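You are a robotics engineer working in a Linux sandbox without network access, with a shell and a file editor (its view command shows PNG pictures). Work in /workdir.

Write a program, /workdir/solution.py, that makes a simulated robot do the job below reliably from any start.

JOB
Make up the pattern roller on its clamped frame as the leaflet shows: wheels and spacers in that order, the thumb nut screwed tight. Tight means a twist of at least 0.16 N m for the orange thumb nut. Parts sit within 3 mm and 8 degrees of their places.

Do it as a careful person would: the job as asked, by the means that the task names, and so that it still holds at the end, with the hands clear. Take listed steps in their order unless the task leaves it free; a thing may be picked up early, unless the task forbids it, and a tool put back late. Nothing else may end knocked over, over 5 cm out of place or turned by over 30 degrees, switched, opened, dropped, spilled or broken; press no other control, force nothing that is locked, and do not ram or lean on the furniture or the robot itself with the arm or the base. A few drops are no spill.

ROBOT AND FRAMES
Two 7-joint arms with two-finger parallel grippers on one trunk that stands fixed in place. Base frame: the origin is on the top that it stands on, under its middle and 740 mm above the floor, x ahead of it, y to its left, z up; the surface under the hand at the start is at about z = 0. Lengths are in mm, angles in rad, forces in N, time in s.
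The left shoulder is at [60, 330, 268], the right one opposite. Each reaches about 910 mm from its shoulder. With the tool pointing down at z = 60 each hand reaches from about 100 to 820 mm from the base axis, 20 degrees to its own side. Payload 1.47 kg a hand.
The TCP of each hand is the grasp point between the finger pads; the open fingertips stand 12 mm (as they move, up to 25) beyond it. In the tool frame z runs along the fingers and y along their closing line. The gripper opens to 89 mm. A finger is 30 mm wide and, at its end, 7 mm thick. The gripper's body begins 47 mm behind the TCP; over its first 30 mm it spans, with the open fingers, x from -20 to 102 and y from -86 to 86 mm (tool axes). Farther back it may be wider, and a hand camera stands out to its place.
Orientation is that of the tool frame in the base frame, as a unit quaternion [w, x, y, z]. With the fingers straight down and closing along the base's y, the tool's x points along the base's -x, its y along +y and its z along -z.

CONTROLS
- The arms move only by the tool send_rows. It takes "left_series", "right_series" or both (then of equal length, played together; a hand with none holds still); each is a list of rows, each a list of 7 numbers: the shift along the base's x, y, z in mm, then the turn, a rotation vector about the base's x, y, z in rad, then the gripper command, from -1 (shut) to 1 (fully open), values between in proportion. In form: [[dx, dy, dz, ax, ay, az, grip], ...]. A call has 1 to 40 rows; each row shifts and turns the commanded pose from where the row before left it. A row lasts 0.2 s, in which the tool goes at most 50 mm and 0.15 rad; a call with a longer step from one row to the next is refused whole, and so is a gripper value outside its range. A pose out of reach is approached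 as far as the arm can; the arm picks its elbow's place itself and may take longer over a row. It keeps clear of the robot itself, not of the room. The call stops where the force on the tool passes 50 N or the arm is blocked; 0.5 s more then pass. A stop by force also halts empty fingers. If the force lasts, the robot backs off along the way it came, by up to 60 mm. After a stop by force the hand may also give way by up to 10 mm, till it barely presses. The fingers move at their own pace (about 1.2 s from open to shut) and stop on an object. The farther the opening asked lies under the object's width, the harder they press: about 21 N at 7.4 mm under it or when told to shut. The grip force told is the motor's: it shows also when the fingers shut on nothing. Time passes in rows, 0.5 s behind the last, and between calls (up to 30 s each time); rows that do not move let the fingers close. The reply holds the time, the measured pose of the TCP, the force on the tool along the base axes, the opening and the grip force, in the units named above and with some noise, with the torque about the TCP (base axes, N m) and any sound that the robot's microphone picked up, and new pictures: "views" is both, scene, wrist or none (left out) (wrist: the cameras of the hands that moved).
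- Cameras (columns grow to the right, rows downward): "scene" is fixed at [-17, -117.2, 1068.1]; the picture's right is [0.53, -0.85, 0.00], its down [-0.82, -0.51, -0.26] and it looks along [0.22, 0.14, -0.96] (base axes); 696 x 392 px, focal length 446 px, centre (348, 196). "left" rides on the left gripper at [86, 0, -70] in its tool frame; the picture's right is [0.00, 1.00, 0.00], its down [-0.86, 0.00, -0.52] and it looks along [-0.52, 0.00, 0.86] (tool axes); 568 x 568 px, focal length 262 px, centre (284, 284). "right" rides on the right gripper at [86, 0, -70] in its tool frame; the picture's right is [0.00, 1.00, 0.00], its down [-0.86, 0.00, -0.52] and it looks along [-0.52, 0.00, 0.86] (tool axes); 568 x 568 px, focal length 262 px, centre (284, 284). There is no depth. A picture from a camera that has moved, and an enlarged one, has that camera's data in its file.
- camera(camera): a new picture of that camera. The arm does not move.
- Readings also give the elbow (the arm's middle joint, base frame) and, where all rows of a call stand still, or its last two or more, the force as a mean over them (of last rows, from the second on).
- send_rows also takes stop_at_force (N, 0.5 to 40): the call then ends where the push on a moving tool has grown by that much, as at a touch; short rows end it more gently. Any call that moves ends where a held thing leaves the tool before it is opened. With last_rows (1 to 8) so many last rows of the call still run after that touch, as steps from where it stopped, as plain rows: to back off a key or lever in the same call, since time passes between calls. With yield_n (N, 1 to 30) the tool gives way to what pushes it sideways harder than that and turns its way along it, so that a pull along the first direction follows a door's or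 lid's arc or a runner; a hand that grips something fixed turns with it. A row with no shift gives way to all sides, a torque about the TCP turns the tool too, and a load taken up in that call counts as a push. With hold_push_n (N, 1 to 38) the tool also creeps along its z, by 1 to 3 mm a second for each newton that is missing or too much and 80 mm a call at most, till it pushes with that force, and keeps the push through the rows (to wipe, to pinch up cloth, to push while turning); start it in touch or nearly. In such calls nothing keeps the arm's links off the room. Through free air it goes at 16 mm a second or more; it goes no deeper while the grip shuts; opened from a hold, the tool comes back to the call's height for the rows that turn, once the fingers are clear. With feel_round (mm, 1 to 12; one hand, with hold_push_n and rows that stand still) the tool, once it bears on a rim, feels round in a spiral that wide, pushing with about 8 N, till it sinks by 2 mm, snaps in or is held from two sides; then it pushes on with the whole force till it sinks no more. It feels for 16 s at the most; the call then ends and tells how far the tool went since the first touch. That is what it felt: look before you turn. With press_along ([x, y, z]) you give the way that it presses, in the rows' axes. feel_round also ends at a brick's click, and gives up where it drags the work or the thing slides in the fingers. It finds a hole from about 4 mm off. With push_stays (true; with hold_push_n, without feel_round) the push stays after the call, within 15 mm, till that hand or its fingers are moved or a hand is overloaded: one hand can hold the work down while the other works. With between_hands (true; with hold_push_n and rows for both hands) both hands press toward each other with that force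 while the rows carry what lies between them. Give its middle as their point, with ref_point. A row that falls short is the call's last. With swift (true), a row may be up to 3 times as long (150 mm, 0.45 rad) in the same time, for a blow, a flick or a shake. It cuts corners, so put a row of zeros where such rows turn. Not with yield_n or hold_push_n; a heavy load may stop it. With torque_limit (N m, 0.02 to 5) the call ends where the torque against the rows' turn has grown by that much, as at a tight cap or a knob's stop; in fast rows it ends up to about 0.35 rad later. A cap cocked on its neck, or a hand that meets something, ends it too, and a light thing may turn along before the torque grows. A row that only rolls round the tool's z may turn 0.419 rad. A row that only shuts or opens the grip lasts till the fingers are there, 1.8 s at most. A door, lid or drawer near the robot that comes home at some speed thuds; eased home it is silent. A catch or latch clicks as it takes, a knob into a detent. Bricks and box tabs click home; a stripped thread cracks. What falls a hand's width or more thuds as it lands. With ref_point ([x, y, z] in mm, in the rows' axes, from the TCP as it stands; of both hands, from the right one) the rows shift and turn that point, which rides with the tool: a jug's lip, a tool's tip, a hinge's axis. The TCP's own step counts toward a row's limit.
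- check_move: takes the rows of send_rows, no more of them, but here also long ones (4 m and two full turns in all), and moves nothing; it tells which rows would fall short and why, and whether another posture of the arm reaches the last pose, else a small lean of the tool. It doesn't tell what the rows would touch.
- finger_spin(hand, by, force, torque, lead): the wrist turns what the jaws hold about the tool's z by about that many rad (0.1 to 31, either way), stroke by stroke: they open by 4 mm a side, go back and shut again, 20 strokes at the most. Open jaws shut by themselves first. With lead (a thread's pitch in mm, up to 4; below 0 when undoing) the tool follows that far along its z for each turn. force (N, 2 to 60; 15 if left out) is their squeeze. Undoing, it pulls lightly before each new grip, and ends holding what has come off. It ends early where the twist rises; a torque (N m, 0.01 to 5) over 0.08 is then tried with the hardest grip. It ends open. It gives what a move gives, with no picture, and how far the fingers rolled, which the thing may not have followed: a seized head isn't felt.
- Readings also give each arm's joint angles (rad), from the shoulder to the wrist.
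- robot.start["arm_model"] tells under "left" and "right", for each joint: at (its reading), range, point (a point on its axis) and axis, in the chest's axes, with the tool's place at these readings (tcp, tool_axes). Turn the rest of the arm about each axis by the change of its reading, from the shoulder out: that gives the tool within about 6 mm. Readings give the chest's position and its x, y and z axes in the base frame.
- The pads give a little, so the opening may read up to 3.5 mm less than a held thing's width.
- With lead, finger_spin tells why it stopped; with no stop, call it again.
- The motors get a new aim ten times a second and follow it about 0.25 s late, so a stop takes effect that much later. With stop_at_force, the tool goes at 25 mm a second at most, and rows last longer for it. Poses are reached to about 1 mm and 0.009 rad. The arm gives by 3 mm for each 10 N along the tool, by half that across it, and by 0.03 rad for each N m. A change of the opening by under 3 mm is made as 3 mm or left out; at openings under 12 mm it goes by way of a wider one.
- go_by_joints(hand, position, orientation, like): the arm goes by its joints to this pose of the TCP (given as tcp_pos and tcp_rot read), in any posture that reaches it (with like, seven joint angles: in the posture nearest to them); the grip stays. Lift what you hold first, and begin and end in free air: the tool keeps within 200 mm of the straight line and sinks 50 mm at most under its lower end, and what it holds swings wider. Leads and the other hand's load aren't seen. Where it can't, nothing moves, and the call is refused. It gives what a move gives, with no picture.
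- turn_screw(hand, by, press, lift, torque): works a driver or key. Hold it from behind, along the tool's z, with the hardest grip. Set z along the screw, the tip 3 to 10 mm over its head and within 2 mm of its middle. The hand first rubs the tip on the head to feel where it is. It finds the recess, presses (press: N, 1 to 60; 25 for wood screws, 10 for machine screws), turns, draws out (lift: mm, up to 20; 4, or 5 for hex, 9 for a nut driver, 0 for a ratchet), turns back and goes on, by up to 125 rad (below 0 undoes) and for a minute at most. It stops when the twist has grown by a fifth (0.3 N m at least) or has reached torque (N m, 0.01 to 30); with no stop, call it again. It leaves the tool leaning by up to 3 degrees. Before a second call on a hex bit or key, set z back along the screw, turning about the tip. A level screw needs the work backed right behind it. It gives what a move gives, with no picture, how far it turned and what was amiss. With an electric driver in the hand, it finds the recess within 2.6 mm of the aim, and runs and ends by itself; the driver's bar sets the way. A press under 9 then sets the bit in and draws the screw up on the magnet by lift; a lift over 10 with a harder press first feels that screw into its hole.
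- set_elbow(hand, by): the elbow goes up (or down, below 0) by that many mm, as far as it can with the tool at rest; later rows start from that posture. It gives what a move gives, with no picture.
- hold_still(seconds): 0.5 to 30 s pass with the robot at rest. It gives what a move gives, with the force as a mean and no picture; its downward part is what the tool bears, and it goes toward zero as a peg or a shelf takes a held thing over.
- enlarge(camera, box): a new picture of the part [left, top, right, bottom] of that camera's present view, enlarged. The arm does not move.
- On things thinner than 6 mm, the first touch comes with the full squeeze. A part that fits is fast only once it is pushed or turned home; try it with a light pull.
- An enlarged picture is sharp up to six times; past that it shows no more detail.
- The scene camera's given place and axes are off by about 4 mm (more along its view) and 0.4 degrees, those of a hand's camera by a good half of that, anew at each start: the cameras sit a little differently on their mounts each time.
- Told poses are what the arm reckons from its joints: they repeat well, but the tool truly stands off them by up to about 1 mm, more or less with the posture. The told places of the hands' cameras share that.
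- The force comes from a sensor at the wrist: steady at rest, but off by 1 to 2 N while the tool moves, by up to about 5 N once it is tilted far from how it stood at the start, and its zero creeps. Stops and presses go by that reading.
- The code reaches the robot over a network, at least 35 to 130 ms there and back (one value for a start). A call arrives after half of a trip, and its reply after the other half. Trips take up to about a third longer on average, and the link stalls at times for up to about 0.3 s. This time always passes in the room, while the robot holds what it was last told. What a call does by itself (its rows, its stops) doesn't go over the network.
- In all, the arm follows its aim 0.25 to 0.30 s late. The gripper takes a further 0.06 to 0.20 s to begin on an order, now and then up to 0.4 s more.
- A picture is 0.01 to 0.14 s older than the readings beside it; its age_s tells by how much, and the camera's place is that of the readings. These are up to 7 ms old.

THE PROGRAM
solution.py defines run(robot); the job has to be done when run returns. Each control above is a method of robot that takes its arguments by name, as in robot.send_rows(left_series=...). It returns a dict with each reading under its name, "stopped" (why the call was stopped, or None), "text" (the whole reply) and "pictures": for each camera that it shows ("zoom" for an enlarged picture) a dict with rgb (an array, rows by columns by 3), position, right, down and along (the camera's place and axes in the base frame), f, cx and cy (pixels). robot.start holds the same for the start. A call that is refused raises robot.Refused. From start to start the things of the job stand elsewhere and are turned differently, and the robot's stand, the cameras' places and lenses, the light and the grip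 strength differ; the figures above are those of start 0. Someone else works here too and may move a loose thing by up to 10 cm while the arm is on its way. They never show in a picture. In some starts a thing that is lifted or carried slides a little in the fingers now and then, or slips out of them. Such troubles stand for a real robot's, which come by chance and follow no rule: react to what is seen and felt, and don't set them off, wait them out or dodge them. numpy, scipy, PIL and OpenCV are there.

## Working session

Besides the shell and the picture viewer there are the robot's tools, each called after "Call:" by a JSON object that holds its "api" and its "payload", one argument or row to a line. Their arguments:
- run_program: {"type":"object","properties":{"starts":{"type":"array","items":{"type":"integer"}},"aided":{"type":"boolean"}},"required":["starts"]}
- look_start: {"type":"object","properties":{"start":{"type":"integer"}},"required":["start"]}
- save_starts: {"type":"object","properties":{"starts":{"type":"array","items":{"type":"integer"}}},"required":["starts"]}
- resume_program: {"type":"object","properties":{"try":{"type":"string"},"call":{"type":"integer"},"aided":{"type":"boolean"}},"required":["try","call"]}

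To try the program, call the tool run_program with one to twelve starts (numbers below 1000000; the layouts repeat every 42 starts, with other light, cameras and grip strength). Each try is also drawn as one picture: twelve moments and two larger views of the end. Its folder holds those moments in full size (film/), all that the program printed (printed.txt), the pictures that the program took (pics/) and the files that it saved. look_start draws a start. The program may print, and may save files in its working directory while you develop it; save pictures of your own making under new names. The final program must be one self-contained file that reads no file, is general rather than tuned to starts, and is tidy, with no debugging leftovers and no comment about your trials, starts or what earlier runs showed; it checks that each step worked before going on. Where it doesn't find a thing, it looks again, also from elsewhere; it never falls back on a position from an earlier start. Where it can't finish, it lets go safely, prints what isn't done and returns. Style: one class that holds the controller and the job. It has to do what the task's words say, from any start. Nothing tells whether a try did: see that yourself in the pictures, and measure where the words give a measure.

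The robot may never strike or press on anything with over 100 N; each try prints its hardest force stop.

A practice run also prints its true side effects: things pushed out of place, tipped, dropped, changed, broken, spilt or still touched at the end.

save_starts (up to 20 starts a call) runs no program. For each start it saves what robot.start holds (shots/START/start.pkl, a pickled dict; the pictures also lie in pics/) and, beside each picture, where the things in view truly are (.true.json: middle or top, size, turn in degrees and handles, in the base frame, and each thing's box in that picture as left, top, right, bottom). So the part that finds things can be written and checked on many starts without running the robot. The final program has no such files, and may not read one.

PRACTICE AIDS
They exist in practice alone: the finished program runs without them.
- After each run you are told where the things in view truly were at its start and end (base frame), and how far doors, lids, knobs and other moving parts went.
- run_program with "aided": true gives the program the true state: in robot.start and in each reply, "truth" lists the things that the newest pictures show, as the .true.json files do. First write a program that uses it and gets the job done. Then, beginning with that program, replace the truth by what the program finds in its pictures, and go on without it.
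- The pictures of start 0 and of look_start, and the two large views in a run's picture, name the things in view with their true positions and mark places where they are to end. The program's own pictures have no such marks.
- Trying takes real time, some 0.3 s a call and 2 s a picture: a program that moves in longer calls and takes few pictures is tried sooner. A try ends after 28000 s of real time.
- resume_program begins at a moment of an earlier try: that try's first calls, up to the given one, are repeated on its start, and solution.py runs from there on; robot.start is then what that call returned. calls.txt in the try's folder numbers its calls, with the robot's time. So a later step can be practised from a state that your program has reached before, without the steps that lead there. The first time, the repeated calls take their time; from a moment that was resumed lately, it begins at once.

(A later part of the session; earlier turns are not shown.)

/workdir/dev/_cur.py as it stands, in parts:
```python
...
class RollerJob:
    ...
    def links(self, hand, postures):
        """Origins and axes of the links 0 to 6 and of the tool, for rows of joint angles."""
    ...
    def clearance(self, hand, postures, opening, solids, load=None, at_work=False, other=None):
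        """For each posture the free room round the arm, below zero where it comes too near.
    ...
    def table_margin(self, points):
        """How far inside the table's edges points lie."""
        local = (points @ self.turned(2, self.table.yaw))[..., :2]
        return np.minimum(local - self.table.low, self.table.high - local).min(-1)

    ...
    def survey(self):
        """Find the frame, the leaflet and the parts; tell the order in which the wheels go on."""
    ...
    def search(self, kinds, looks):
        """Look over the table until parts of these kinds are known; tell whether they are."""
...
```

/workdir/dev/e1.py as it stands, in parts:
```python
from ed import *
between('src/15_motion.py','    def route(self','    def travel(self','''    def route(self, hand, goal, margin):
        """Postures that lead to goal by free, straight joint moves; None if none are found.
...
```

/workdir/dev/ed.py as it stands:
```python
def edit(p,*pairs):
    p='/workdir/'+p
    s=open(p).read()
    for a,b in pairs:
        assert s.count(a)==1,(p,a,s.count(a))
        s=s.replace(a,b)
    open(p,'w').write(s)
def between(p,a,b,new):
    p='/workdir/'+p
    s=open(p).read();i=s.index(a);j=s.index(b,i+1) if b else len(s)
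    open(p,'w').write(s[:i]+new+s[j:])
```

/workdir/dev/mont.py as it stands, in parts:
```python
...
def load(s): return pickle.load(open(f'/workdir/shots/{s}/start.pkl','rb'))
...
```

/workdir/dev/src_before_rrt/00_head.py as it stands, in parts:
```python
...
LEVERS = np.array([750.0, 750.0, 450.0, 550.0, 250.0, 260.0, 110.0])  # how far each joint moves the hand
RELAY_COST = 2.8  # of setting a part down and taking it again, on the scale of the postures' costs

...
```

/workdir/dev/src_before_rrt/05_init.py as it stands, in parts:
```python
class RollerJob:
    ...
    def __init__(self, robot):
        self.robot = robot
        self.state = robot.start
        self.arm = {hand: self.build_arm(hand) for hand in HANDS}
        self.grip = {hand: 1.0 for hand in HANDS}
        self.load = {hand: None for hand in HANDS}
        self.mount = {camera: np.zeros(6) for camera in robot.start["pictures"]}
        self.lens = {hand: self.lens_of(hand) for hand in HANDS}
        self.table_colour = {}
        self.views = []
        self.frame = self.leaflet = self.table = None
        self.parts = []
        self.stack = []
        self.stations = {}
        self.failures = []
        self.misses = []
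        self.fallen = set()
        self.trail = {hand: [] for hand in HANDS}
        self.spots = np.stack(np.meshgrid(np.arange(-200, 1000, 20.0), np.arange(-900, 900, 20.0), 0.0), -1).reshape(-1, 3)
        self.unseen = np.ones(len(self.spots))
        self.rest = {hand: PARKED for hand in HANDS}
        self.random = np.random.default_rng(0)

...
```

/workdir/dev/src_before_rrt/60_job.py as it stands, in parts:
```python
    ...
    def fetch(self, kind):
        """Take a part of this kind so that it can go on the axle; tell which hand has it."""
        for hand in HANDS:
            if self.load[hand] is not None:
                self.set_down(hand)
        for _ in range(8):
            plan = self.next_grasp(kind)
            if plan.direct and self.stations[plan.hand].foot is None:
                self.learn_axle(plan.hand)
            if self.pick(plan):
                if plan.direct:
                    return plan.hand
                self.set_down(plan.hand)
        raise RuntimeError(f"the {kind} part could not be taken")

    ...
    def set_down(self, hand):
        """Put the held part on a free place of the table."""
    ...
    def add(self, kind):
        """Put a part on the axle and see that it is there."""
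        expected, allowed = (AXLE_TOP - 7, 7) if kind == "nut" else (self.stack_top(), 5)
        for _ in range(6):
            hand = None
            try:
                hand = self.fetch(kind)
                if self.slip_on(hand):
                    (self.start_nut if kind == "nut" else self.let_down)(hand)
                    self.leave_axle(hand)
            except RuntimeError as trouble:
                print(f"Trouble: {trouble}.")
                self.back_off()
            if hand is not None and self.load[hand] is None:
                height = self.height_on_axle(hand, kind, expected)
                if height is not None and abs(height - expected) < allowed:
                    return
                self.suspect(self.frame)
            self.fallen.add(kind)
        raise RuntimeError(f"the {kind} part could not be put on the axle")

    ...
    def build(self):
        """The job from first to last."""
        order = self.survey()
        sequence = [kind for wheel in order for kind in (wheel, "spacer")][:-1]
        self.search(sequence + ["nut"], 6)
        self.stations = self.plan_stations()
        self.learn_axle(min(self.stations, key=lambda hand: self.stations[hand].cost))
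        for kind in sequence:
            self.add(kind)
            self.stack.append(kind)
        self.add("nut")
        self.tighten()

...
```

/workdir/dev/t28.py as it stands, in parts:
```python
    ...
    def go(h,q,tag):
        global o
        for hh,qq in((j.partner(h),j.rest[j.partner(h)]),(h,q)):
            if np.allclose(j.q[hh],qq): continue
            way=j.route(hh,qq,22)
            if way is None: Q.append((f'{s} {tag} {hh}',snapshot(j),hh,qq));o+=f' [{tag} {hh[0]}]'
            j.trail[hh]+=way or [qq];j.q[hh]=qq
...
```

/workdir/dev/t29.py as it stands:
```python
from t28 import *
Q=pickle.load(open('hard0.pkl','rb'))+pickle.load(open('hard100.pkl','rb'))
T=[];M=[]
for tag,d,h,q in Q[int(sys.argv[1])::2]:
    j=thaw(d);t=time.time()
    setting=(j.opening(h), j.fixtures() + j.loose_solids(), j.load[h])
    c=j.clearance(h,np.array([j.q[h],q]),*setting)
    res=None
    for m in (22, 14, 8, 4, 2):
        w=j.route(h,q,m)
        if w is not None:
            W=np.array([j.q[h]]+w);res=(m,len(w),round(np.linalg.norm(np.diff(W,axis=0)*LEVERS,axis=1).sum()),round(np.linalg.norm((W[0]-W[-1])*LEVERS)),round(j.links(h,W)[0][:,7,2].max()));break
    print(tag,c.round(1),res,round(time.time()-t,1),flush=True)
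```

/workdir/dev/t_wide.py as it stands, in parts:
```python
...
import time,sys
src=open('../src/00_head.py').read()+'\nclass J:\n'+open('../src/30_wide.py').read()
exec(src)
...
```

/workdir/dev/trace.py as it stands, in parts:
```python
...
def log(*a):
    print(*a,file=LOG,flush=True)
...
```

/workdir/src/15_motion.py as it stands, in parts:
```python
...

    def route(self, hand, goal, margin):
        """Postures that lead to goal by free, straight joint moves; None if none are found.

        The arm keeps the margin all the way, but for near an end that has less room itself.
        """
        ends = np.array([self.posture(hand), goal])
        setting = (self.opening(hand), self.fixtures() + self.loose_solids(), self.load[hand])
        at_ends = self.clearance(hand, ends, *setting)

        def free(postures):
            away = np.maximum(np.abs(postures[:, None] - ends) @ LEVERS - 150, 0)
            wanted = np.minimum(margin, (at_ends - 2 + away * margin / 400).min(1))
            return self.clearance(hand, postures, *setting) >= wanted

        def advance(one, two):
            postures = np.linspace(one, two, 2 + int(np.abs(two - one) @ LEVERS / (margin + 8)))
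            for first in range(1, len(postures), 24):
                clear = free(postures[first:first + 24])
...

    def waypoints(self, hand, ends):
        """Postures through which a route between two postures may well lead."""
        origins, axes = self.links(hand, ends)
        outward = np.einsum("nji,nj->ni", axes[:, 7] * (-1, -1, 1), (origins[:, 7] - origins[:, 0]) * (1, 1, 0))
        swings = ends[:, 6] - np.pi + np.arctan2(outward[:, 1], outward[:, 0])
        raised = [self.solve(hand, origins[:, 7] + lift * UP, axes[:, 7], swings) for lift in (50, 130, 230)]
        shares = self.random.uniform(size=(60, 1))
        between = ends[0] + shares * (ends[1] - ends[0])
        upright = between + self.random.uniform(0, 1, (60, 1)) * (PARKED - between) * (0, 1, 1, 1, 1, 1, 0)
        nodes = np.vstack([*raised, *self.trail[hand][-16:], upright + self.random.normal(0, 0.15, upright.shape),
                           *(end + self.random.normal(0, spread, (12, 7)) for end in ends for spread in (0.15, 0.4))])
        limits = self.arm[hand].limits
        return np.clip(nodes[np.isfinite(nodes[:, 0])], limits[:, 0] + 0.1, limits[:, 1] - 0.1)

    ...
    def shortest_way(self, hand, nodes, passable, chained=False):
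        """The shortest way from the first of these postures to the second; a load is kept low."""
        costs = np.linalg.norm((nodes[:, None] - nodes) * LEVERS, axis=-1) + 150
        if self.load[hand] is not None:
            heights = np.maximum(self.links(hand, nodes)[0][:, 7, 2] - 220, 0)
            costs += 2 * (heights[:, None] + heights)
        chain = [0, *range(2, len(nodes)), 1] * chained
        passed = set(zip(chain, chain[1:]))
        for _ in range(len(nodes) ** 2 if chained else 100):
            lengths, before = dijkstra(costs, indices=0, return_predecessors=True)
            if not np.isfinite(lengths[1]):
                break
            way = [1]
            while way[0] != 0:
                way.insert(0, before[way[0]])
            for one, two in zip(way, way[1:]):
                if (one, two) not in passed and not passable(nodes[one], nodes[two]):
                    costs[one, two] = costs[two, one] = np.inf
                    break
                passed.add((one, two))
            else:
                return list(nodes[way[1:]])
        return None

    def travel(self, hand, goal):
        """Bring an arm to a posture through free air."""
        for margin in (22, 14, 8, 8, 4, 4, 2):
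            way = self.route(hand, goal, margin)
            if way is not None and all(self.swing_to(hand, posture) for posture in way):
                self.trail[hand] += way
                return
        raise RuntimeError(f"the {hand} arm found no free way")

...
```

```bash
cd /workdir/dev; cat > e2.py <<'E'
from ed import *
edit('src/15_motion.py',
('''        The arm keeps the margin all the way, but for near an end that has less room itself.
        """''','''        The arm keeps the margin all the way, but for near an end that has less room itself.
        The smaller the margin asked, the more hazard is allowed too.
        """'''),
('''        at_ends = self.clearance(hand, ends, *setting)
''','''        at_ends = self.clearance(hand, ends, *setting)
        allowed = self.hazard(hand, ends).max() + 90 + 25 * (MARGINS[0] - margin)
'''),
('''            return self.clearance(hand, postures, *setting) >= wanted
''','''            return (self.clearance(hand, postures, *setting) >= wanted) & (self.hazard(hand, postures) < allowed)
'''),
('''    def waypoints(self''','''    def hazard(self, hand, postures):
        """By how much a hand's load is needlessly high or near the table's edge in postures."""
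        if self.load[hand] is None:
            return np.zeros(len(postures))
        places = self.links(hand, postures)[0][:, 7]
        return np.maximum(places[:, 2] - 220, 0) + 2 * np.maximum(140 - self.table_margin(places), 0)

    def waypoints(self'''),
('''        """The shortest way from the first of these postures to the second; a load is kept low."""
        costs = np.linalg.norm((nodes[:, None] - nodes) * LEVERS, axis=-1) + 150
        if self.load[hand] is not None:
            heights = np.maximum(self.links(hand, nodes)[0][:, 7, 2] - 220, 0)
            costs += 2 * (heights[:, None] + heights)
''','''        """The shortest free way from the first of these postures to the second, or None.

        chained tells that the others, in their order, are known to be such a way.
        """
        hazards = self.hazard(hand, nodes)
        costs = np.linalg.norm((nodes[:, None] - nodes) * LEVERS, axis=-1) + 150 + 2 * (hazards[:, None] + hazards)
'''),
('for margin in (22, 14, 8, 8, 4, 4, 2):','for margin in MARGINS:'))
edit('src/00_head.py',('RELAY_COST =','MARGINS = (22, 18, 14, 8, 4, 2)  # of room round a travelling arm, from the one preferred to the least\nRELAY_COST ='))
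E
python3 e2.py; sed -i 's/for m in (22, 14, 8, 4, 2)/for m in MARGINS/' t29.py; (timeout 560 python3 t29.py 0 > a.txt &  timeout 560 python3 t29.py 1 > b.txt; wait); cat a.txt b.txt | grep from
```

```text
28 green from right [20. 47.] (22, 4, 1129, 679, 294) 2.2
29 red from left [30.1 47. ] (22, 3, 869, 421, 230) 0.2
37 green from left [42. 47.] (22, 3, 1972, 1528, 199) 4.8
5 red from left [25.2 20.1] (22, 4, 1944, 1523, 227) 1.2
18 spacer from left [21.4 27.5] (22, 6, 1976, 789, 422) 5.9
20 spacer from right [33.8 27.5] (22, 6, 1820, 1052, 244) 4.5
20 yellow from right [17.  20.1] (22, 4, 1497, 1199, 243) 1.2
21 nut from left [17.6 24.3] (22, 5, 1822, 413, 269) 1.5
37 green from left [42. 47.] (22, 3, 2319, 1348, 188) 1.2
2 spacer from left [13.  27.5] (22, 4, 1123, 268, 227) 0.7
6 green from left [21.7 34.2] (22, 4, 1522, 473, 300) 3.7
6 blue from left [29.5 20.1] (4, 6, 4325, 3318, 340) 60.8
8 spacer from right [27.  27.5] (22, 4, 2030, 1214, 304) 3.2
16 spacer from right [25.1 33.9] (22, 4, 1600, 1059, 134) 1.7
17 yellow from left [26.2 20.1] (22, 5, 1840, 1318, 313) 0.8
18 blue from right [35.2 20.1] (4, 2, 2994, 2729, 227) 67.3
18 spacer from right [32.8 27.5] (22, 2, 2119, 1240, 227) 2.1
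36 red from left [22.9 31.9] (22, 3, 516, 348, 95) 0.8
39 nut from left [32.8 47.5] (22, 3, 2017, 1501, 216) 0.9
0 green from left [20. 47.] (22, 4, 2088, 1742, 253) 0.4
1 spacer from right [16.  28.4] (22, 4, 1468, 402, 203) 2.1
7 blue from left [23.6 47. ] (22, 6, 2372, 1473, 297) 2.8
8 spacer from right [34.3 27.5] (22, 5, 1918, 1186, 228) 4.6
26 nut from left [31.4 24.3] (22, 3, 1974, 1082, 271) 1.9
28 green from right [17.2 20.1] (22, 3, 637, 257, 227) 0.7
34 red from left [42.1 20.1] (22, 5, 2114, 1163, 253) 6.6
35 green from left [20.5 47. ] (22, 5, 1979, 1378, 188) 2.4
39 spacer from left [21.4 47.5] (22, 4, 3068, 1356, 221) 2.1
```

```bash
cd /workdir/dev; cat > e3.py <<'E'
from ed import *
edit('src/15_motion.py',
('def route(self, hand, goal, margin):','def route(self, hand, goal, margin, leeway):'),
('''        The arm keeps the margin all the way, but for near an end that has less room itself.
        The smaller the margin asked, the more hazard is allowed too.
''','''        The arm keeps the margin all the way, except near an end that has less room itself, and
        the hazard to its load stays within leeway of that at the ends.
'''),
('+ 90 + 25 * (MARGINS[0] - margin)','+ leeway'),
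('''        for margin in MARGINS:
            way = self.route(hand, goal, margin)''','''        for margin, leeway in ((22, 90), (15, 200), (22, np.inf), (14, np.inf), (8, np.inf), (4, np.inf), (1, np.inf)):
            way = self.route(hand, goal, margin, leeway)'''))
edit('src/00_head.py',('MARGINS = (22, 18, 14, 8, 4, 2)  # of room round a travelling arm, from the one preferred to the least\n',''))
E
python3 e3.py; sed -i 's/for m in MARGINS/for m in ((22, 90), (15, 200), (22, np.inf), (14, np.inf), (8, np.inf), (4, np.inf), (1, np.inf))/; s/j.route(h,q,m)/j.route(h,q,*m)/' t29.py; sed -i 's/j.route(hh,qq,22)/j.route(hh,qq,22,90)/' t28.py;  (timeout 560 python3 t29.py 0 > a.txt &  timeout 560 python3 t29.py 1 > b.txt; wait); cat a.txt b.txt | grep -v "(22, 90)"; cat a.txt b.txt | wc -l; ls ../runs/025_start21 | tr '\n' ' '; sed -n 585,640p ../runs/025_start21/log.txt | grep -v "route \[" | cut -c1-250
```

```text
6 blue from left [29.5 20.1] ((22, inf), 2, 3447, 3318, 234) 23.5
18 blue from right [35.2 20.1] ((22, inf), 7, 4363, 2729, 291) 25.5
58
calls.txt film film.png log.txt pics printed.txt solution.py state_131.pkl state_180.pkl state_280.pkl state_31.pkl state_81.pkl ## pick RAISED RuntimeError('the left arm found no free way')
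## plan_grasp [] right cost 6.5 False at [  34.79 -218.16   26.36] tilt -0.14 lean 0.00 head 2.81 open 66.0 q [-2.65 -0.89 -1.06  2.95  2.29 -1.11 -2.57] 9.5s
## pick RAISED RuntimeError('the left arm found no free way')
## plan_grasp [] right cost 7.9 False at [  34.79 -218.16   26.36] tilt 0.13 lean 0.00 head -0.33 open 66.0 q [-2.66 -0.98 -0.99  2.92  2.34 -1.22  0.58] 9.7s
## pick RAISED RuntimeError('the left arm found no free way')
## plan_grasp [] right cost 5.5 False at [  34.79 -218.16   26.36] tilt 1.09 lean 0.00 head -0.33 open 66.0 q [-2.31  1.22 -1.29  2.48  0.56  1.62  2.11] 9.2s
## pick RAISED RuntimeError('the left arm found no free way')
335 702.6 go_by_joints l {}  0.04 -> [  25.7 -195.4   86.6] F [-0.4, 0.3, 0.4] Tz 0.01 w 65.9 0.0 
336 704.3 go_by_joints l {}  0.0 -> [  82.4 -106.1   89.9] F [-0.3, 0.3, 0.4] Tz -0.01 w 65.9 0.0 
337 706.0 go_by_joints l {}  0.01 -> [119.9  -4.8 128.3] F [-0.4, 0.2, 0.3] Tz -0.03 w 65.9 0.0 
338 707.8 go_by_joints l {}  0.19 -> [415.4 142.7 391.8] F [-0.4, 0.2, 0.3] Tz -0.01 w 65.9 0.1 
339 709.3 go_by_joints l {}  0.02 -> [416.8 315.5 524.8] F [-0.4, 0.6, 0.1] Tz 0.0 w 65.9 0.0 
340 711.5 go_by_joints l {}  0.01 -> [308.2 434.5 630.3] F [0.1, 0.4, 0.3] Tz 0.0 w 65.9 0.0 
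```

```bash
cd /workdir/dev; cat > e4.py <<'E'
from ed import *
edit('src/60_job.py',
('''                self.set_down(hand)
        for _ in range(8):
''','''                self.set_down(hand)
        self.search(self.sequence[len(self.stack):], 6)
        for _ in range(10):
'''),
('''        for _ in range(6):
            hand = None''','''        for _ in range(8):
            hand = None'''),
('''        order = self.survey()
        sequence = [kind for wheel in order for kind in (wheel, "spacer")][:-1]
        self.search(sequence + ["nut"], 6)
''','''        order = self.survey()
        self.sequence = [kind for wheel in order for kind in (wheel, "spacer")][:-1] + ["nut"]
        self.search(self.sequence, 6)
'''),
('''        for kind in sequence:
''','''        for kind in self.sequence[:-1]:
'''))
edit('src/05_init.py',('''        self.stack = []
''','''        self.sequence = []
        self.stack = []
'''))
E
python3 e4.py; cd ..; python3 dev/mk.py trace drop; cat dev/ev.sh dev/sm.py
```

```text
1662 lines
#!/bin/bash
# ev.sh run [from] [to] [width]
awk -v a=${2:-0} -v b=${3:-99999} '/^[0-9]/{n=$1} n>=a&&n<=b&&/DROP|find_fallen|plan_relay|## pick|RAISED|checkpoint/{print n, $0}' /workdir/runs/$1*/log.txt | sed "s/array//g; s/np.float64//g; s/  */ /g; s/## //; s/[()]//g; s/'//g" | cut -c1-${4:-170}
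import sys,re,glob,numpy as np
for pat in sys.argv[1:]:
  for d in sorted(glob.glob(f'/workdir/runs/{pat}*')):
    print('=====',d.split('/')[-1]);n=0;routes=0
    for l in open(d+'/log.txt'):
        l=re.sub(r' +',' ',l.replace('array','').replace('np.float64','')).strip()
        m=re.match(r'(\d+) ',l)
        if m: n=int(m.group(1))
        show=False
        f=re.search(r' F \[([^\]]*)\]',l)
        if f and np.linalg.norm(eval(f.group(1)))>8: show=True
        if any(k in l for k in('RAISED','out of reach','feel_round','sound','pick [] False','] False','(False')) : show=True
        if 'feel_round' in l and 'sank' in l: show=False
        pass
        if l.startswith('## route') and 'None' in l: routes+=1
        if 'height_on_axle' in l and 'None' in l: show=True
        if 'stopped' in l and not any(k in l for k in("'stop_at_force': 9.0","'stop_at_force': 8.0} [ 0. 0. -",'twist at the wrist',"'stop_at_force': 4.0","'stop_at_force': 3.0",'feel_round')): show=True
        if l.startswith('## find_part'):
            s=re.search(r'\), ([\d.]+), .guess',l)
            if s and float(s.group(1))<0.55: show=True
        if show: print(n,l.replace("'stop_at_force'",'g').replace("'stopped': 'stopped in",'').replace('the force on the tool changed by as much as was asked; the commanded pose now lies on','F').replace("hand out of reach, approached as far as the arm can",'SHORT')[:230])
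    print('calls',n,'failed routes',routes)
```

Call:
{"api": "run_program", "payload": {
  "starts": [18,21,23,27,29,30],
  "aided": true
}}

```text
start 18: the program ran to its end; ended at 1356 s after 891 calls; force stops 0; side effects: none; picture: runs/026_start18/film.png
truly, at the start (base frame, mm): green leaf wheel middle [189.0, -105.0, 10.0], turned 149.0 degrees; black spacer middle [-106.0, -106.0, 6.0], turned 14.0 degrees; red star wheel middle [394.0, -413.0, 10.0], turned 90.0 degrees; black spacer middle [284.0, -301.0, 6.0], turned 8.0 degrees; blue stripe wheel middle [12.0, -168.0, 10.0], turned -154.0 degrees; black spacer middle [551.0, -396.0, 6.0], turned 169.0 degrees; yellow dot wheel middle [184.0, 154.0, 10.0], turned 79.0 degrees; orange thumb nut middle [602.0, -272.0, 8.0], turned 177.0 degrees; leaflet middle [486.0, 19.0, 133.0], turned -40.0 degrees
truly, at the end (base frame, mm): green leaf wheel middle [970.0, -329.0, 26.0], turned -17.0 degrees; black spacer middle [-106.0, -106.0, 6.0], turned 14.0 degrees; red star wheel middle [394.0, -413.0, 10.0], turned 90.0 degrees; black spacer middle [284.0, -301.0, 6.0], turned 8.0 degrees; blue stripe wheel middle [12.0, -168.0, 10.0], turned -154.0 degrees; black spacer middle [551.0, -396.0, 6.0], turned 169.0 degrees; yellow dot wheel middle [184.0, 154.0, 10.0], turned 79.0 degrees; orange thumb nut middle [602.0, -272.0, 8.0], turned 177.0 degrees
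Trouble: practice drop of green.
Trouble: no green part is to be found.
Trouble: no green part is to be found.
Trouble: no green part is to be found.
Trouble: neither hand can get at the green part.
Trouble: no green part is to be found.
Trouble: no green part is to be found.
Trouble: neither hand can get at the green part.
Not done: the green part could not be put on the axle.  The axle holds nothing; the nut is not known to be tight.

start 21: the program ran to its end; ended at 1438 s after 695 calls; force stops 0; side effects: none; picture: runs/026_start21/film.png
truly, at the start (base frame, mm): green leaf wheel middle [230.0, -33.0, 10.0], turned 135.0 degrees; black spacer middle [162.0, 93.0, 6.0], turned 178.0 degrees; red star wheel middle [385.0, -301.0, 10.0], turned 106.0 degrees; black spacer middle [379.0, -45.0, 6.0], turned 141.0 degrees; blue stripe wheel middle [382.0, -149.0, 10.0], turned 68.0 degrees; black spacer middle [214.0, -341.0, 6.0], turned -100.0 degrees; yellow dot wheel middle [269.0, 151.0, 10.0], turned 42.0 degrees; orange thumb nut middle [143.0, -226.0, 8.0], turned -67.0 degrees; leaflet middle [559.0, -155.0, 133.0], turned -84.0 degrees
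truly, at the end (base frame, mm): green leaf wheel middle [265.0, -120.0, 41.0], turned -53.0 degrees; black spacer middle [265.0, -120.0, 89.0], turned -124.0 degrees; red star wheel middle [265.0, -120.0, 73.0], turned 138.0 degrees; black spacer middle [265.0, -120.0, 57.0], turned 109.0 degrees; blue stripe wheel middle [265.0, -120.0, 105.0], turned -129.0 degrees; black spacer middle [265.0, -120.0, 121.0], turned 131.0 degrees; yellow dot wheel middle [265.0, -120.0, 137.0], turned 55.0 degrees; orange thumb nut middle [265.0, -120.0, 157.0], turned -43.0 degrees
Trouble: practice drop of green.
Trouble: practice drop of spacer.
Trouble: practice drop of red.
Trouble: practice drop of spacer.
Trouble: practice drop of blue.
Trouble: practice drop of spacer.
Trouble: practice drop of yellow.
Trouble: practice drop of nut.
Trouble: practice drop of nut.
The nut took a twist of 0.23 N m.
Done: the axle holds green, spacer, red, spacer, blue, spacer, yellow and the tight nut.

start 23: the program ran to its end; ended at 1502 s after 756 calls; force stops 0; side effects: none; picture: runs/026_start23/film.png
truly, at the start (base frame, mm): green leaf wheel middle [387.0, -209.0, 10.0], turned -7.0 degrees; black spacer middle [391.0, 33.0, 6.0], turned -29.0 degrees; red star wheel middle [250.0, -584.0, 10.0], turned 100.0 degrees; black spacer middle [412.0, 149.0, 6.0], turned 156.0 degrees; blue stripe wheel middle [226.0, 3.0, 10.0], turned -149.0 degrees; black spacer middle [464.0, -317.0, 6.0], turned -5.0 degrees; yellow dot wheel middle [227.0, 199.0, 10.0], turned -173.0 degrees; orange thumb nut middle [425.0, -426.0, 8.0], turned 32.0 degrees; leaflet middle [627.0, -213.0, 133.0], turned -100.0 degrees
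truly, at the end (base frame, mm): green leaf wheel middle [265.0, -120.0, 41.0], turned -140.0 degrees; red star wheel middle [265.0, -120.0, 73.0], turned 112.0 degrees; blue stripe wheel middle [265.0, -120.0, 105.0], turned -85.0 degrees; yellow dot wheel middle [265.0, -120.0, 137.0], turned -53.0 degrees; orange thumb nut middle [265.0, -120.0, 157.0], turned 49.0 degrees
Trouble: practice drop of green.
Trouble: practice drop of spacer.
Trouble: practice drop of red.
Trouble: practice drop of spacer.
Trouble: practice drop of blue.
Trouble: practice drop of spacer.
Trouble: practice drop of yellow.
Trouble: practice drop of nut.
Trouble: practice drop of nut.
The nut took a twist of 0.22 N m.
Done: the axle holds green, spacer, red, spacer, blue, spacer, yellow and the tight nut.

start 27: the program ran to its end; ended at 1352 s after 692 calls; force stops 0; side effects: none; picture: runs/026_start27/film.png
truly, at the start (base frame, mm): green leaf wheel middle [215.0, 95.0, 10.0], turned 1.0 degrees; black spacer middle [280.0, 48.0, 6.0], turned -107.0 degrees; red star wheel middle [261.0, -477.0, 10.0], turned -177.0 degrees; black spacer middle [103.0, 42.0, 6.0], turned 30.0 degrees; blue stripe wheel middle [276.0, 223.0, 10.0], turned -52.0 degrees; black spacer middle [333.0, -80.0, 6.0], turned 113.0 degrees; orange thumb nut middle [281.0, -398.0, 8.0], turned -82.0 degrees; leaflet middle [536.0, -69.0, 133.0], turned -80.0 degrees
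truly, at the end (base frame, mm): green leaf wheel middle [215.0, -70.0, 41.0], turned 3.0 degrees; black spacer middle [215.0, -70.0, 57.0], turned -47.0 degrees; red star wheel middle [215.0, -70.0, 73.0], turned 0.0 degrees; black spacer middle [215.0, -70.0, 121.0], turned -126.0 degrees; blue stripe wheel middle [215.0, -70.0, 105.0], turned 86.0 degrees; black spacer middle [215.0, -70.0, 89.0], turned -84.0 degrees; yellow dot wheel middle [215.0, -70.0, 137.0], turned -42.0 degrees; orange thumb nut middle [215.0, -70.0, 157.0], turned 86.0 degrees
Trouble: practice drop of green.
Trouble: practice drop of spacer.
Trouble: practice drop of red.
Trouble: practice drop of spacer.
Trouble: practice drop of blue.
Trouble: practice drop of spacer.
Trouble: practice drop of yellow.
Trouble: practice drop of nut.
Trouble: practice drop of nut.
The nut took a twist of 0.22 N m.
Done: the axle holds green, spacer, red, spacer, blue, spacer, yellow and the tight nut.

start 29: the program ran to its end; ended at 2157 s after 1007 calls; force stops 0; side effects: none; picture: runs/026_start29/film.png
truly, at the start (base frame, mm): green leaf wheel middle [355.0, -126.0, 10.0], turned -43.0 degrees; black spacer middle [318.0, 50.0, 6.0], turned -12.0 degrees; red star wheel middle [185.0, -222.0, 10.0], turned -106.0 degrees; black spacer middle [483.0, 169.0, 6.0], turned -13.0 degrees; blue stripe wheel middle [183.0, -122.0, 10.0], turned -33.0 degrees; black spacer middle [315.0, -527.0, 6.0], turned 96.0 degrees; yellow dot wheel middle [418.0, -246.0, 10.0], turned -136.0 degrees; orange thumb nut middle [242.0, -424.0, 8.0], turned 63.0 degrees; leaflet middle [617.0, -173.0, 133.0], turned -98.0 degrees
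truly, at the end (base frame, mm): green leaf wheel middle [265.0, -120.0, 41.0], turned 18.0 degrees; black spacer middle [265.0, -120.0, 89.0], turned 126.0 degrees; red star wheel middle [265.0, -120.0, 73.0], turned -50.0 degrees; blue stripe wheel middle [505.0, -100.0, 26.0], turned 22.0 degrees; black spacer middle [315.0, -527.0, 6.0], turned 96.0 degrees; yellow dot wheel middle [418.0, -246.0, 10.0], turned -136.0 degrees; orange thumb nut middle [242.0, -424.0, 8.0], turned 63.0 degrees
Trouble: practice drop of green.
Trouble: practice drop of spacer.
Trouble: practice drop of red.
Trouble: practice drop of spacer.
Trouble: practice drop of blue.
Trouble: the blue part could not be taken.
Trouble: the blue part could not be taken.
Trouble: the blue part could not be taken.
Trouble: the blue part could not be taken.
Trouble: the blue part could not be taken.
Trouble: the blue part could not be taken.
Trouble: no blue part is to be found.
Not done: the blue part could not be put on the axle.  The axle holds green, spacer, red, spacer; the nut is not known to be tight.

start 30: the program ran to its end; ended at 1092 s after 740 calls; force stops 0; side effects: none; picture: runs/026_start30/film.png
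truly, at the start (base frame, mm): green leaf wheel middle [634.0, 185.0, 10.0], turned -70.0 degrees; black spacer middle [486.0, 21.0, 6.0], turned 35.0 degrees; red star wheel middle [341.0, -54.0, 10.0], turned -175.0 degrees; black spacer middle [712.0, 135.0, 6.0], turned -117.0 degrees; blue stripe wheel middle [777.0, 233.0, 10.0], turned -54.0 degrees; black spacer middle [276.0, 179.0, 6.0], turned -55.0 degrees; yellow dot wheel middle [490.0, -44.0, 10.0], turned 85.0 degrees; orange thumb nut middle [382.0, 155.0, 8.0], turned 97.0 degrees; leaflet middle [618.0, -226.0, 133.0], turned -170.0 degrees
truly, at the end (base frame, mm): green leaf wheel middle [530.0, 85.0, 41.0], turned -9.0 degrees; black spacer middle [714.0, -99.0, 12.0], turned -81.0 degrees; red star wheel middle [943.0, 65.0, 26.0], turned 9.0 degrees; black spacer middle [530.0, 85.0, 57.0], turned -139.0 degrees; blue stripe wheel middle [777.0, 233.0, 10.0], turned -54.0 degrees; black spacer middle [276.0, 179.0, 6.0], turned -55.0 degrees; yellow dot wheel middle [490.0, -44.0, 10.0], turned 85.0 degrees; orange thumb nut middle [382.0, 155.0, 8.0], turned 97.0 degrees
Trouble: practice drop of green.
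Trouble: practice drop of spacer.
Trouble: practice drop of red.
Trouble: no red part is to be found.
Trouble: no red part is to be found.
Trouble: no red part is to be found.
Trouble: no red part is to be found.
Trouble: neither hand can get at the red part.
Trouble: no red part is to be found.
Trouble: no red part is to be found.
Not done: the red part could not be put on the axle.  The axle holds green, spacer; the nut is not known to be tight.
```

```bash
cd /workdir/runs; grep -l "slipped" 0*/printed.txt; for d in $(grep -l "slipped" 0*/printed.txt | cut -d/ -f1); do [ -f $d/log.txt ] || continue; echo == $d; python3 - $d <<'E'
import sys,re
L=open(sys.argv[1]+'/log.txt').read().splitlines()
for i,l in enumerate(L):
    if 'slipped' in l and 'slipped' not in L[i-1]:
        k=max(n for n in range(i) if L[n].startswith('## pick') or 'w 0' in L[n]) 
        for m in L[max(k-3,i-12):i+1]: print('  ',re.sub(r' +',' ',m)[:250])
        for m in L[i+1:i+60]:
            if 'find_part' in m and 'guess' in m and ', 0.]' not in m[:0]: 
                print('   next:',re.sub(r' +',' ',m.replace('array',''))[:250])
                break
E
done
```

```text
024_start15/printed.txt
024_start22/printed.txt
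024_start26/printed.txt
025_start21/printed.txt
== 024_start15
   61 84.0 send_rows r {} [0. 0. 0. 0.] -> [ 167.5 -191.3 26.1] F [-0.2, 0.1, 0.5] Tz 0.0 w 51.9 20.3 
   62 87.2 send_rows r {'stop_at_force': 15.0} [ 0.29 -0.16 63.81 0. ] -> [ 167.9 -191.3 89.4] F [0.0, 0.0, -0.2] Tz -0.01 w 51.9 20.1 
   ## pick [] True 1.1s
   ## route ['right'] 2 0.2s
   63 88.8 go_by_joints r {} 0.05 -> [ 120.7 -159.5 120. ] F [-0.1, -0.1, -0.3] Tz -0.01 w 51.9 20.4 
   64 90.6 go_by_joints r {} 0.01 -> [215.2 6.2 200.4] F [-0.4, -0.4, -0.3] Tz -0.04 w 51.9 20.3 
   65 go_by_joints REFUSED it found no way there; nothing moved
   66 go_by_joints REFUSED it found no way there; nothing moved
   67 92.0 go_by_joints r {} 0.04 -> [225.4 33.4 229.3] F [-0.4, -0.2, -0.3] Tz -0.04 w 51.9 20.6 
   68 93.1 go_by_joints r {} 0.06 -> [229.1 53.1 255.2] F [0.1, -0.9, -0.1] Tz 0.03 w 51.9 20.2 
   69 94.8 go_by_joints r {} 0.04 -> [224.4 74.6 292.1] F [-0.1, -0.7, -0.4] Tz -0.01 w 51.9 20.6 
   70 96.2 go_by_joints r {} 0.86 -> [222.1 76.5 299.1] F [0.2, 0.1, 1.6] Tz 0.04 w 28.8 1.5 {'stopped': 'stopped (right hand): the held thing left the tool; the commanded pose is now the measured one', 'heard': 'thud, thud', 'stopped (right hand)': 'th
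   ## slip_on RAISED RuntimeError('the green part slipped out of the fingers')
   next: ## find_part ['green'] (([ 265.07, -119.4 , 31.37]), ([0., 0., 1.]), 0.1, 'guess', ([ 265.55, -119.63, 31. ]), [([245.0, 313.0, 10.0], 180)]) 0.3s
   151 220.8 send_rows r {'stop_at_force': 5.0} [ 0.13 -0.62 -16.33 0. ] -> [306.9 116.2 37.5] F [0.2, 0.0, -0.1] Tz 0.0 w 49.5 0.0 
   152 222.0 send_rows r {'stop_at_force': 5.0} [-0.57 0.28 -9.98 0. ] -> [305.1 115.9 27.3] F [0.0, 0.1, 0.0] Tz 0.0 w 49.5 0.0 
   153 223.5 send_rows r {} [0. 0. 0. 0.] -> [305.3 116.5 26.9] F [0.3, 0.0, 0.0] Tz 0.0 w 24.0 21.1 
   154 226.5 send_rows r {'stop_at_force': 15.0} [ 1.03 -0.02 65.62 -0. ] -> [307.1 116.7 86. ] F [0.2, 0.1, 0.0] Tz 0.0 w 0.0 15.0 {'stopped': 'stopped in row 13 (right hand): the held thing left the tool; the commanded pose is now the measured one', '
   ## pick RAISED RuntimeError('the spacer part slipped out of the fingers')
   next: ## find_part ['spacer'] (([ 362.69, -396.13, 0. ]), ([0., 0., 1.]), 0.78, 'guess', ([ 362.82, -396.37, 0. ]), [([303.0, 110.0, 6.0], 0), ([265.0, -120.0, 57.0], 0), ([362.0, -397.0, 6.0], 0)]) 0.3s
== 024_start22
   212 307.2 send_rows l {'stop_at_force': 15.0} [ 0.16 -0.11 64.82 0. ] -> [540.4 239.3 92.7] F [0.1, 0.1, 0.3] Tz -0.02 w 23.6 26.3 
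   ## pick [] True 0.5s
   ## route ['left'] 2 0.1s
   213 309.3 go_by_joints l {} 0.08 -> [582.6 258.2 140.2] F [0.1, 0.3, 0.0] Tz -0.02 w 0.0 21.0 {'stopped': 'stopped (left hand): the held thing left the tool; the commanded pose is now the measured one', 'heard': 'thud', 'stopped (left hand)': 'the he
   ## slip_on RAISED RuntimeError('the spacer part slipped out of the fingers')
   next: ## find_part ['spacer'] (([529.96, 85.79, 117.09]), ([0., 0., 1.]), 0.23, 'guess', ([530.16, 84.86, 115. ]), [([530.0, 85.0, 57.0], 0), ([514.0, 209.0, 12.0], 90), ([530.0, 85.0, 89.0], 0)]) 0.3s
== 024_start26
== 025_start21
```

```bash
cd /workdir; dev/ev.sh 026_start29 330 520 210 | head -60
```

```text
333 find_fallen [blue] [ 506.76, -101.75, 26.76], [-0.3 , 0.95, -0.09], 0.7, guess, [520.16, -98.94, 10. ], [[505.0, -100.0, 26.0], 90] 7.4s
333 pick [] False 7.8s
338 find_fallen [blue] [ 498.84, -127.31, 24.66], [ 0.65, -0.09, 0.75], 0.71, guess, [ 513.19, -120.19, 10. ], [[505.0, -100.0, 26.0], 90] 6.8s
338 pick [] False 7.2s
343 find_fallen [blue] [ 504.86, -101.44, 26.61], [-0.32, 0.94, -0.07], 0.7, guess, [517.49, -98.47, 10. ], [[505.0, -100.0, 26.0], 90] 7.1s
343 pick [] False 7.5s
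348 find_fallen [blue] [505.33, -99.51, 26.19], [-0.37, 0.93, 0.02], 0.7, guess, [ 518.08, -100.47, 10. ], [[505.0, -100.0, 26.0], 90] 6.7s
348 pick [] False 7.1s
353 find_fallen [blue] [ 508.36, -102.13, 27.16], [-0.3 , 0.94, -0.14], 0.64, guess, [518.21, -99.47, 10. ], [[505.0, -100.0, 26.0], 90] 6.9s
353 pick [] False 7.3s
359 find_fallen [blue] [ 517.93, -128.28, 27. ], [ 0.98, -0.13, -0.12], 0.51, guess, [ 513.25, -120.41, 10. ], [[505.0, -100.0, 26.0], 90] 6.7s
359 pick [] False 7.0s
364 find_fallen [blue] [ 509.66, -133.06, 27.55], [ 0.97, -0.13, 0.22], 0.54, guess, [ 517.93, -128.28, 27. ], [[505.0, -100.0, 26.0], 90] 7.6s
364 pick [] False 8.1s
370 find_fallen [blue] [ 517.02, -142.49, 24.63], [-0.65, 0.09, -0.75], 0.62, guess, [ 509.66, -133.06, 27.55], [[505.0, -100.0, 26.0], 90] 7.2s
370 pick [] False 7.7s
375 find_fallen [blue] [ 517.51, -150.6 , 39.05], [ 0.98, -0.13, -0.13], 0.54, guess, [ 517.02, -142.49, 24.63], [[505.0, -100.0, 26.0], 90] 6.7s
375 pick [] False 7.0s
380 find_fallen [blue] [ 526.03, -159.79, 26.3 ], [-0.76, 0.1 , -0.65], 0.8, guess, [ 517.51, -150.6 , 39.05], [[505.0, -100.0, 26.0], 90] 6.7s
380 pick [] False 7.1s
385 find_fallen [blue] [510.22, -94.97, 27.09], [-0.34, 0.93, 0.13], 0.69, guess, [518.28, -96.51, 10. ], [[505.0, -100.0, 26.0], 90] 7.3s
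385 pick [] False 7.7s
389 find_fallen [blue] [ 530.6 , -156.53, 26.67], [ 0.97, -0.22, 0.07], 0.71, guess, [ 526.03, -159.79, 26.3 ], [[505.0, -100.0, 26.0], 90] 7.3s
389 pick [] False 7.7s
394 find_fallen [blue] [ 520.14, -115.69, 26.71], [ 0.99, -0.13, 0.08], 0.7, guess, [ 513.25, -120.58, 10. ], [[505.0, -100.0, 26.0], 90] 7.0s
394 pick [] False 7.4s
399 find_fallen [blue] [ 521.08, -110.08, 38.28], [-0.15, -0.99, 0.03], 0.53, guess, [ 520.14, -115.69, 26.71], [[505.0, -100.0, 26.0], 90] 7.4s
399 pick [] False 7.8s
404 find_fallen [blue] [504.98, -99.47, 26.2 ], [-0.38, 0.93, 0.02], 0.72, guess, [ 520.08, -101.29, 10. ], [[505.0, -100.0, 26.0], 90] 7.3s
404 pick [] False 7.7s
409 find_fallen [blue] [ 497.77, -127.72, 24.35], [ 0.64, -0.08, 0.77], 0.7, guess, [ 513.16, -120.26, 10. ], [[505.0, -100.0, 26.0], 90] 7.4s
409 pick [] False 7.8s
413 pick [] False 0.1s
418 find_fallen [blue] [ 507.25, -102.4 , 26.89], [-0.25, 0.96, -0.1 ], 0.67, guess, [522.7, -98.9, 10. ], [[505.0, -100.0, 26.0], 90] 7.4s
418 pick [] False 7.8s
423 find_fallen [blue] [ 514.38, -102.73, 27.25], [-0.21, 0.96, -0.16], 0.57, guess, [ 521.37, -100.06, 10. ], [[505.0, -100.0, 26.0], 90] 7.2s
423 pick [] False 7.6s
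428 find_fallen [blue] [ 498.91, -127.57, 24.46], [ 0.64, -0.09, 0.76], 0.69, guess, [ 513.19, -120.24, 10. ], [[505.0, -100.0, 26.0], 90] 7.1s
428 pick [] False 7.5s
439 find_fallen [blue] [ 505.56, -124.97, 27.22], [-0.21, 0.97, -0.15], 0.49, guess, [ 498.91, -127.57, 24.46], [[505.0, -100.0, 26.0], 90] 7.2s
439 pick [] False 7.6s
458 find_fallen [blue] [ 501.05, -107.27, 27.13], [-0.13, 0.98, -0.14], 0.53, guess, [ 516.09, -111.79, 10. ], [[505.0, -100.0, 26.0], 90] 6.9s
458 pick [] False 7.4s
483 find_fallen [blue] [ 498.81, -123.08, 24.22], [ 0.63, -0.08, 0.77], 0.61, guess, [ 511.24, -114.01, 10. ], [[505.0, -100.0, 26.0], 90] 6.8s
483 pick [] False 7.2s
494 find_fallen [blue] [ 506.96, -124.75, 27.28], [-0.23, 0.96, -0.16], 0.5, guess, [ 498.81, -123.08, 24.22], [[505.0, -100.0, 26.0], 90] 6.7s
494 pick [] False 7.2s
502 find_fallen [blue] [ 504.6 , -100.18, 26.24], [-0.37, 0.93, 0.02], 0.71, guess, [ 520.37, -102.48, 10. ], [[505.0, -100.0, 26.0], 90] 5.8s
502 pick [] False 6.1s
508 find_fallen [blue] [ 504.82, -100.17, 26.04], [-0.37, 0.93, 0. ], 0.72, guess, [ 520.06, -103.8 , 10. ], [[505.0, -100.0, 26.0], 90] 5.9s
508 pick [] False 6.2s
```

```bash
cd /workdir; awk '/^[0-9]/{n=$1} n>=326&&n<=352' runs/026_start29/log.txt | sed "s/array//g; s/  */ /g" | grep -v go_by | cut -c1-260; cat dev/zs.py; ls runs/026_start29/pics | sed -n 1,400p | awk -F_ '$1>=325 && $1<=345' | grep png
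```

```text
327 camera {'camera': 'left'} {'taken': ''}
## note_parts [] ('left', 'nut(243,-425)~8 spacer(315,-526)~8 yellow(419,-245)~10 blue(513,-120)~20', 722) 0.0s
328 enlarge {'camera': 'left', 'box': [213, 201, 356, 343]} {'3.97 times; it has an f, cx and cy of its own': ''}
## find_part ['blue'] (([ 512.86, -109.39, 10. ]), ([0., 0., 1.]), 0.22, 'guess', ([ 513.18, -120.18, 10. ]), [([505.0, -100.0, 26.0], 90)]) 0.3s
## find_fallen ['blue'] (([ 497.59, -127.72, 24.09]), ([ 0.62, -0.09, 0.78]), 0.69, 'guess', ([ 513.21, -120.19, 10. ]), [([505.0, -100.0, 26.0], 90)]) 7.0s
## pick [] False 7.4s
## plan_grasp ['blue'] left cost 0.2 False at [ 497.59 -127.72 24.09] tilt -0.00 lean 0.00 head 3.00 open 66.0 q [-0.83 0.67 0.01 1.52 -0. 0.95 2.46] 5.6s
329 600.3 send_rows l {} [0. 0. 0. 0.] -> [ 481.8 -115.3 96.5] F [0.4, -0.3, -0.1] Tz 0.0 w 65.6 0.1 
## route ['left'] 2 0.1s
332 camera {'camera': 'left'} {'taken': ''}
## note_parts [] ('left', 'blue(520,-99)~20 nut(243,-425)~8 spacer(315,-526)~8 yellow(419,-245)~10', 719) 0.0s
333 enlarge {'camera': 'left', 'box': [258, 246, 400, 389]} {'3.97 times; it has an f, cx and cy of its own': ''}
## find_part ['blue'] (([534.02, -90.63, 10. ]), ([0., 0., 1.]), 0.2, 'guess', ([520.14, -98.93, 10. ]), [([505.0, -100.0, 26.0], 90)]) 0.3s
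## find_fallen ['blue'] (([ 506.76, -101.75, 26.76]), ([-0.3 , 0.95, -0.09]), 0.7, 'guess', ([520.16, -98.94, 10. ]), [([505.0, -100.0, 26.0], 90)]) 7.4s
## pick [] False 7.8s
## plan_grasp ['blue'] None 5.1s
334 camera {'camera': 'scene'} {'taken': ''}
## note_parts [] ('scene', 'nut(243,-425)~8 spacer(315,-526)~8 yellow(419,-245)~10 blue(513,-120)~20', 745) 0.0s
## plan_grasp ['blue'] left cost 2.1 False at [ 513.19 -120.19 10. ] tilt -0.31 lean 0.04 head 2.97 open 66.0 q [-1.32 0.61 0.53 1.79 -0.1 0.6 2.48] 3.3s
335 620.2 send_rows l {} [0. 0. 0. 0.] -> [ 485.6 -126.1 85.4] F [-0.3, 0.3, 0.0] Tz 0.0 w 65.6 0.2 
## route ['left'] 1 0.0s
337 camera {'camera': 'left'} {'taken': ''}
## note_parts [] ('left', 'nut(243,-425)~8 spacer(315,-526)~8 yellow(419,-245)~10 blue(513,-120)~20', 726) 0.0s
338 enlarge {'camera': 'left', 'box': [204, 185, 358, 338]} {'3.69 times; it has an f, cx and cy of its own': ''}
## find_part ['blue'] (([ 509.99, -108.27, 10. ]), ([0., 0., 1.]), 0.19, 'guess', ([ 513.19, -120.19, 10. ]), [([505.0, -100.0, 26.0], 90)]) 0.3s
## find_fallen ['blue'] (([ 498.84, -127.31, 24.66]), ([ 0.65, -0.09, 0.75]), 0.71, 'guess', ([ 513.19, -120.19, 10. ]), [([505.0, -100.0, 26.0], 90)]) 6.8s
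## pick [] False 7.2s
## plan_grasp ['blue'] left cost 0.2 False at [ 498.84 -127.31 24.66] tilt -0.00 lean 0.00 head 3.01 open 66.0 q [-0.81 0.66 0. 1.47 -0. 1.01 2.47] 5.3s
339 635.3 send_rows l {} [0. 0. 0. 0.] -> [ 496.5 -118.5 92.4] F [0.2, 0.0, -0.2] Tz 0.0 w 65.6 0.0 
## route ['left'] 2 0.1s
342 camera {'camera': 'left'} {'taken': ''}
## note_parts [] ('left', 'blue(517,-98)~21 nut(243,-425)~8 spacer(315,-526)~8 yellow(419,-245)~10', 720) 0.0s
343 enlarge {'camera': 'left', 'box': [258, 225, 393, 360]} {'4.21 times; it has an f, cx and cy of its own': ''}
## find_part ['blue'] (([ 513.66, -102.1 , 10. ]), ([0., 0., 1.]), 0.23, 'guess', ([517.51, -98.46, 10. ]), [([505.0, -100.0, 26.0], 90)]) 0.3s
## find_fallen ['blue'] (([ 504.86, -101.44, 26.61]), ([-0.32, 0.94, -0.07]), 0.7, 'guess', ([517.49, -98.47, 10. ]), [([505.0, -100.0, 26.0], 90)]) 7.1s
## pick [] False 7.5s
## plan_grasp ['blue'] None 5.0s
344 camera {'camera': 'scene'} {'taken': ''}
## note_parts [] ('scene', 'nut(243,-425)~8 spacer(315,-526)~8 yellow(419,-245)~10 blue(513,-120)~20', 744) 0.0s
## plan_grasp ['blue'] left cost 1.4 False at [ 513.21 -120.19 10. ] tilt -0.31 lean -0.00 head 3.00 open 66.0 q [-1.29 0.53 0.51 1.8 -0.07 0.63 2.46] 3.2s
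345 654.6 send_rows l {} [0. 0. 0. 0.] -> [ 492.9 -126.6 103.5] F [0.5, 0.5, -0.3] Tz -0.01 w 65.6 0.2 
## route ['left'] 1 0.0s
347 camera {'camera': 'left'} {'taken': ''}
## note_parts [] ('left', 'nut(243,-425)~8 spacer(315,-526)~8 yellow(419,-245)~10 blue(518,-100)~18', 724) 0.1s
348 enlarge {'camera': 'left', 'box': [244, 166, 379, 301]} {'4.21 times; it has an f, cx and cy of its own': ''}
## find_part ['blue'] (([ 528.79, -102.47, 10. ]), ([0., 0., 1.]), 0.22, 'guess', ([ 518.1 , -100.49, 10. ]), [([505.0, -100.0, 26.0], 90)]) 0.3s
## find_fallen ['blue'] (([505.33, -99.51, 26.19]), ([-0.37, 0.93, 0.02]), 0.7, 'guess', ([ 518.08, -100.47, 10. ]), [([505.0, -100.0, 26.0], 90)]) 6.7s
## pick [] False 7.1s
## plan_grasp ['blue'] None 4.7s
349 camera {'camera': 'scene'} {'taken': ''}
## note_parts [] ('scene', 'nut(243,-425)~8 spacer(315,-526)~8 yellow(419,-245)~10 blue(513,-120)~20', 740) 0.0s
## plan_grasp ['blue'] left cost 2.4 False at [ 513.22 -120.44 10. ] tilt -0.28 lean 0.00 head 3.07 open 66.0 q [-1.31 0.51 0.52 1.78 -0.07 0.71 2.38] 3.2s
350 672.5 send_rows l {} [0. 0. 0. 0.] -> [ 496. -117.6 125.9] F [0.6, 0.8, 0.2] Tz -0.05 w 65.6 0.1 
## route ['left'] 1 0.0s
352 camera {'camera': 'left'} {'taken': ''}
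## note_parts [] ('left', 'nut(243,-425)~8 spacer(315,-526)~8 yellow(419,-245)~10 blue(518,-99)~20', 714) 0.0s
import sys,re,glob,json,pickle,numpy as np,cv2
sys.path.insert(0,'/workdir/dev')
from inhand import *
np.set_printoptions(precision=2,suppress=True,linewidth=200)
def zooms(pats,tag='## find_fallen'):
  for pat in pats:
    for d in sorted(glob.glob(f'/workdir/runs/{pat}*')):
        L=open(d+'/log.txt').read().split('\n');mount={h:np.zeros(6) for h in HANDS};n=0;hand=None;Z=sorted(glob.glob(d+'/pics/*_zoom.json'),key=lambda f:int(f.split('/')[-1].split('_')[0]));k=-1
        for i,l in enumerate(L):
            m=re.match(r"(\d+) enlarge {'camera': '(\w+)'",l)
            if m: n=int(m.group(1));hand=m.group(2);k+=1
            m=re.match(r"## learn_axle \['(\w+)'\] (.*) [\d.]+s$",clean(l))
            if m and 'RAISED' not in l:
                v=eval(m.group(2));mount[m.group(1)]=np.hstack([v[1],np.array(v[2])/1000])
            if l.startswith(tag):
                m=re.match(r"## \w+ \['(\w+)'\] (.*) [\d.]+s$",clean(l))
                v=eval(m.group(2))
                if k>=len(Z): continue
                f=Z[k][:-5];pic=json.load(open(f+'.json'))
                pic['rgb']=cv2.imread(f+'.png')[:,:,::-1].copy();j.mount[hand]=mount[hand]
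                T=min(v[5],key=lambda t:np.linalg.norm(np.array(t[0])-v[4]),default=None)
                yield Record(dir=d,run=d.split('/')[-1],n=n,kind=m.group(1),view=j.view_of(pic,hand),middle=np.array(v[0]),up=np.array(v[1]),score=v[2],guess=np.array(v[4]),truth=T)
def sheet(ims,cols=4,S=380):
    ims=[cv2.resize(i,(S,S),interpolation=cv2.INTER_AREA) for i in ims];ims+=[0*ims[0]]*(-len(ims)%cols)
    cv2.imwrite('/workdir/view/a.png',np.vstack([np.hstack(ims[i:i+cols]) for i in range(0,len(ims),cols)])[:,:,::-1])
def label(im,t):
    im=np.ascontiguousarray(im);cv2.putText(im,t,(4,22),0,0.7,(255,255,0),2);return im
330_zoom.png
333_zoom.png
336_zoom.png
337_scene.png
341_left.png
342_zoom.png
343_scene.png
```

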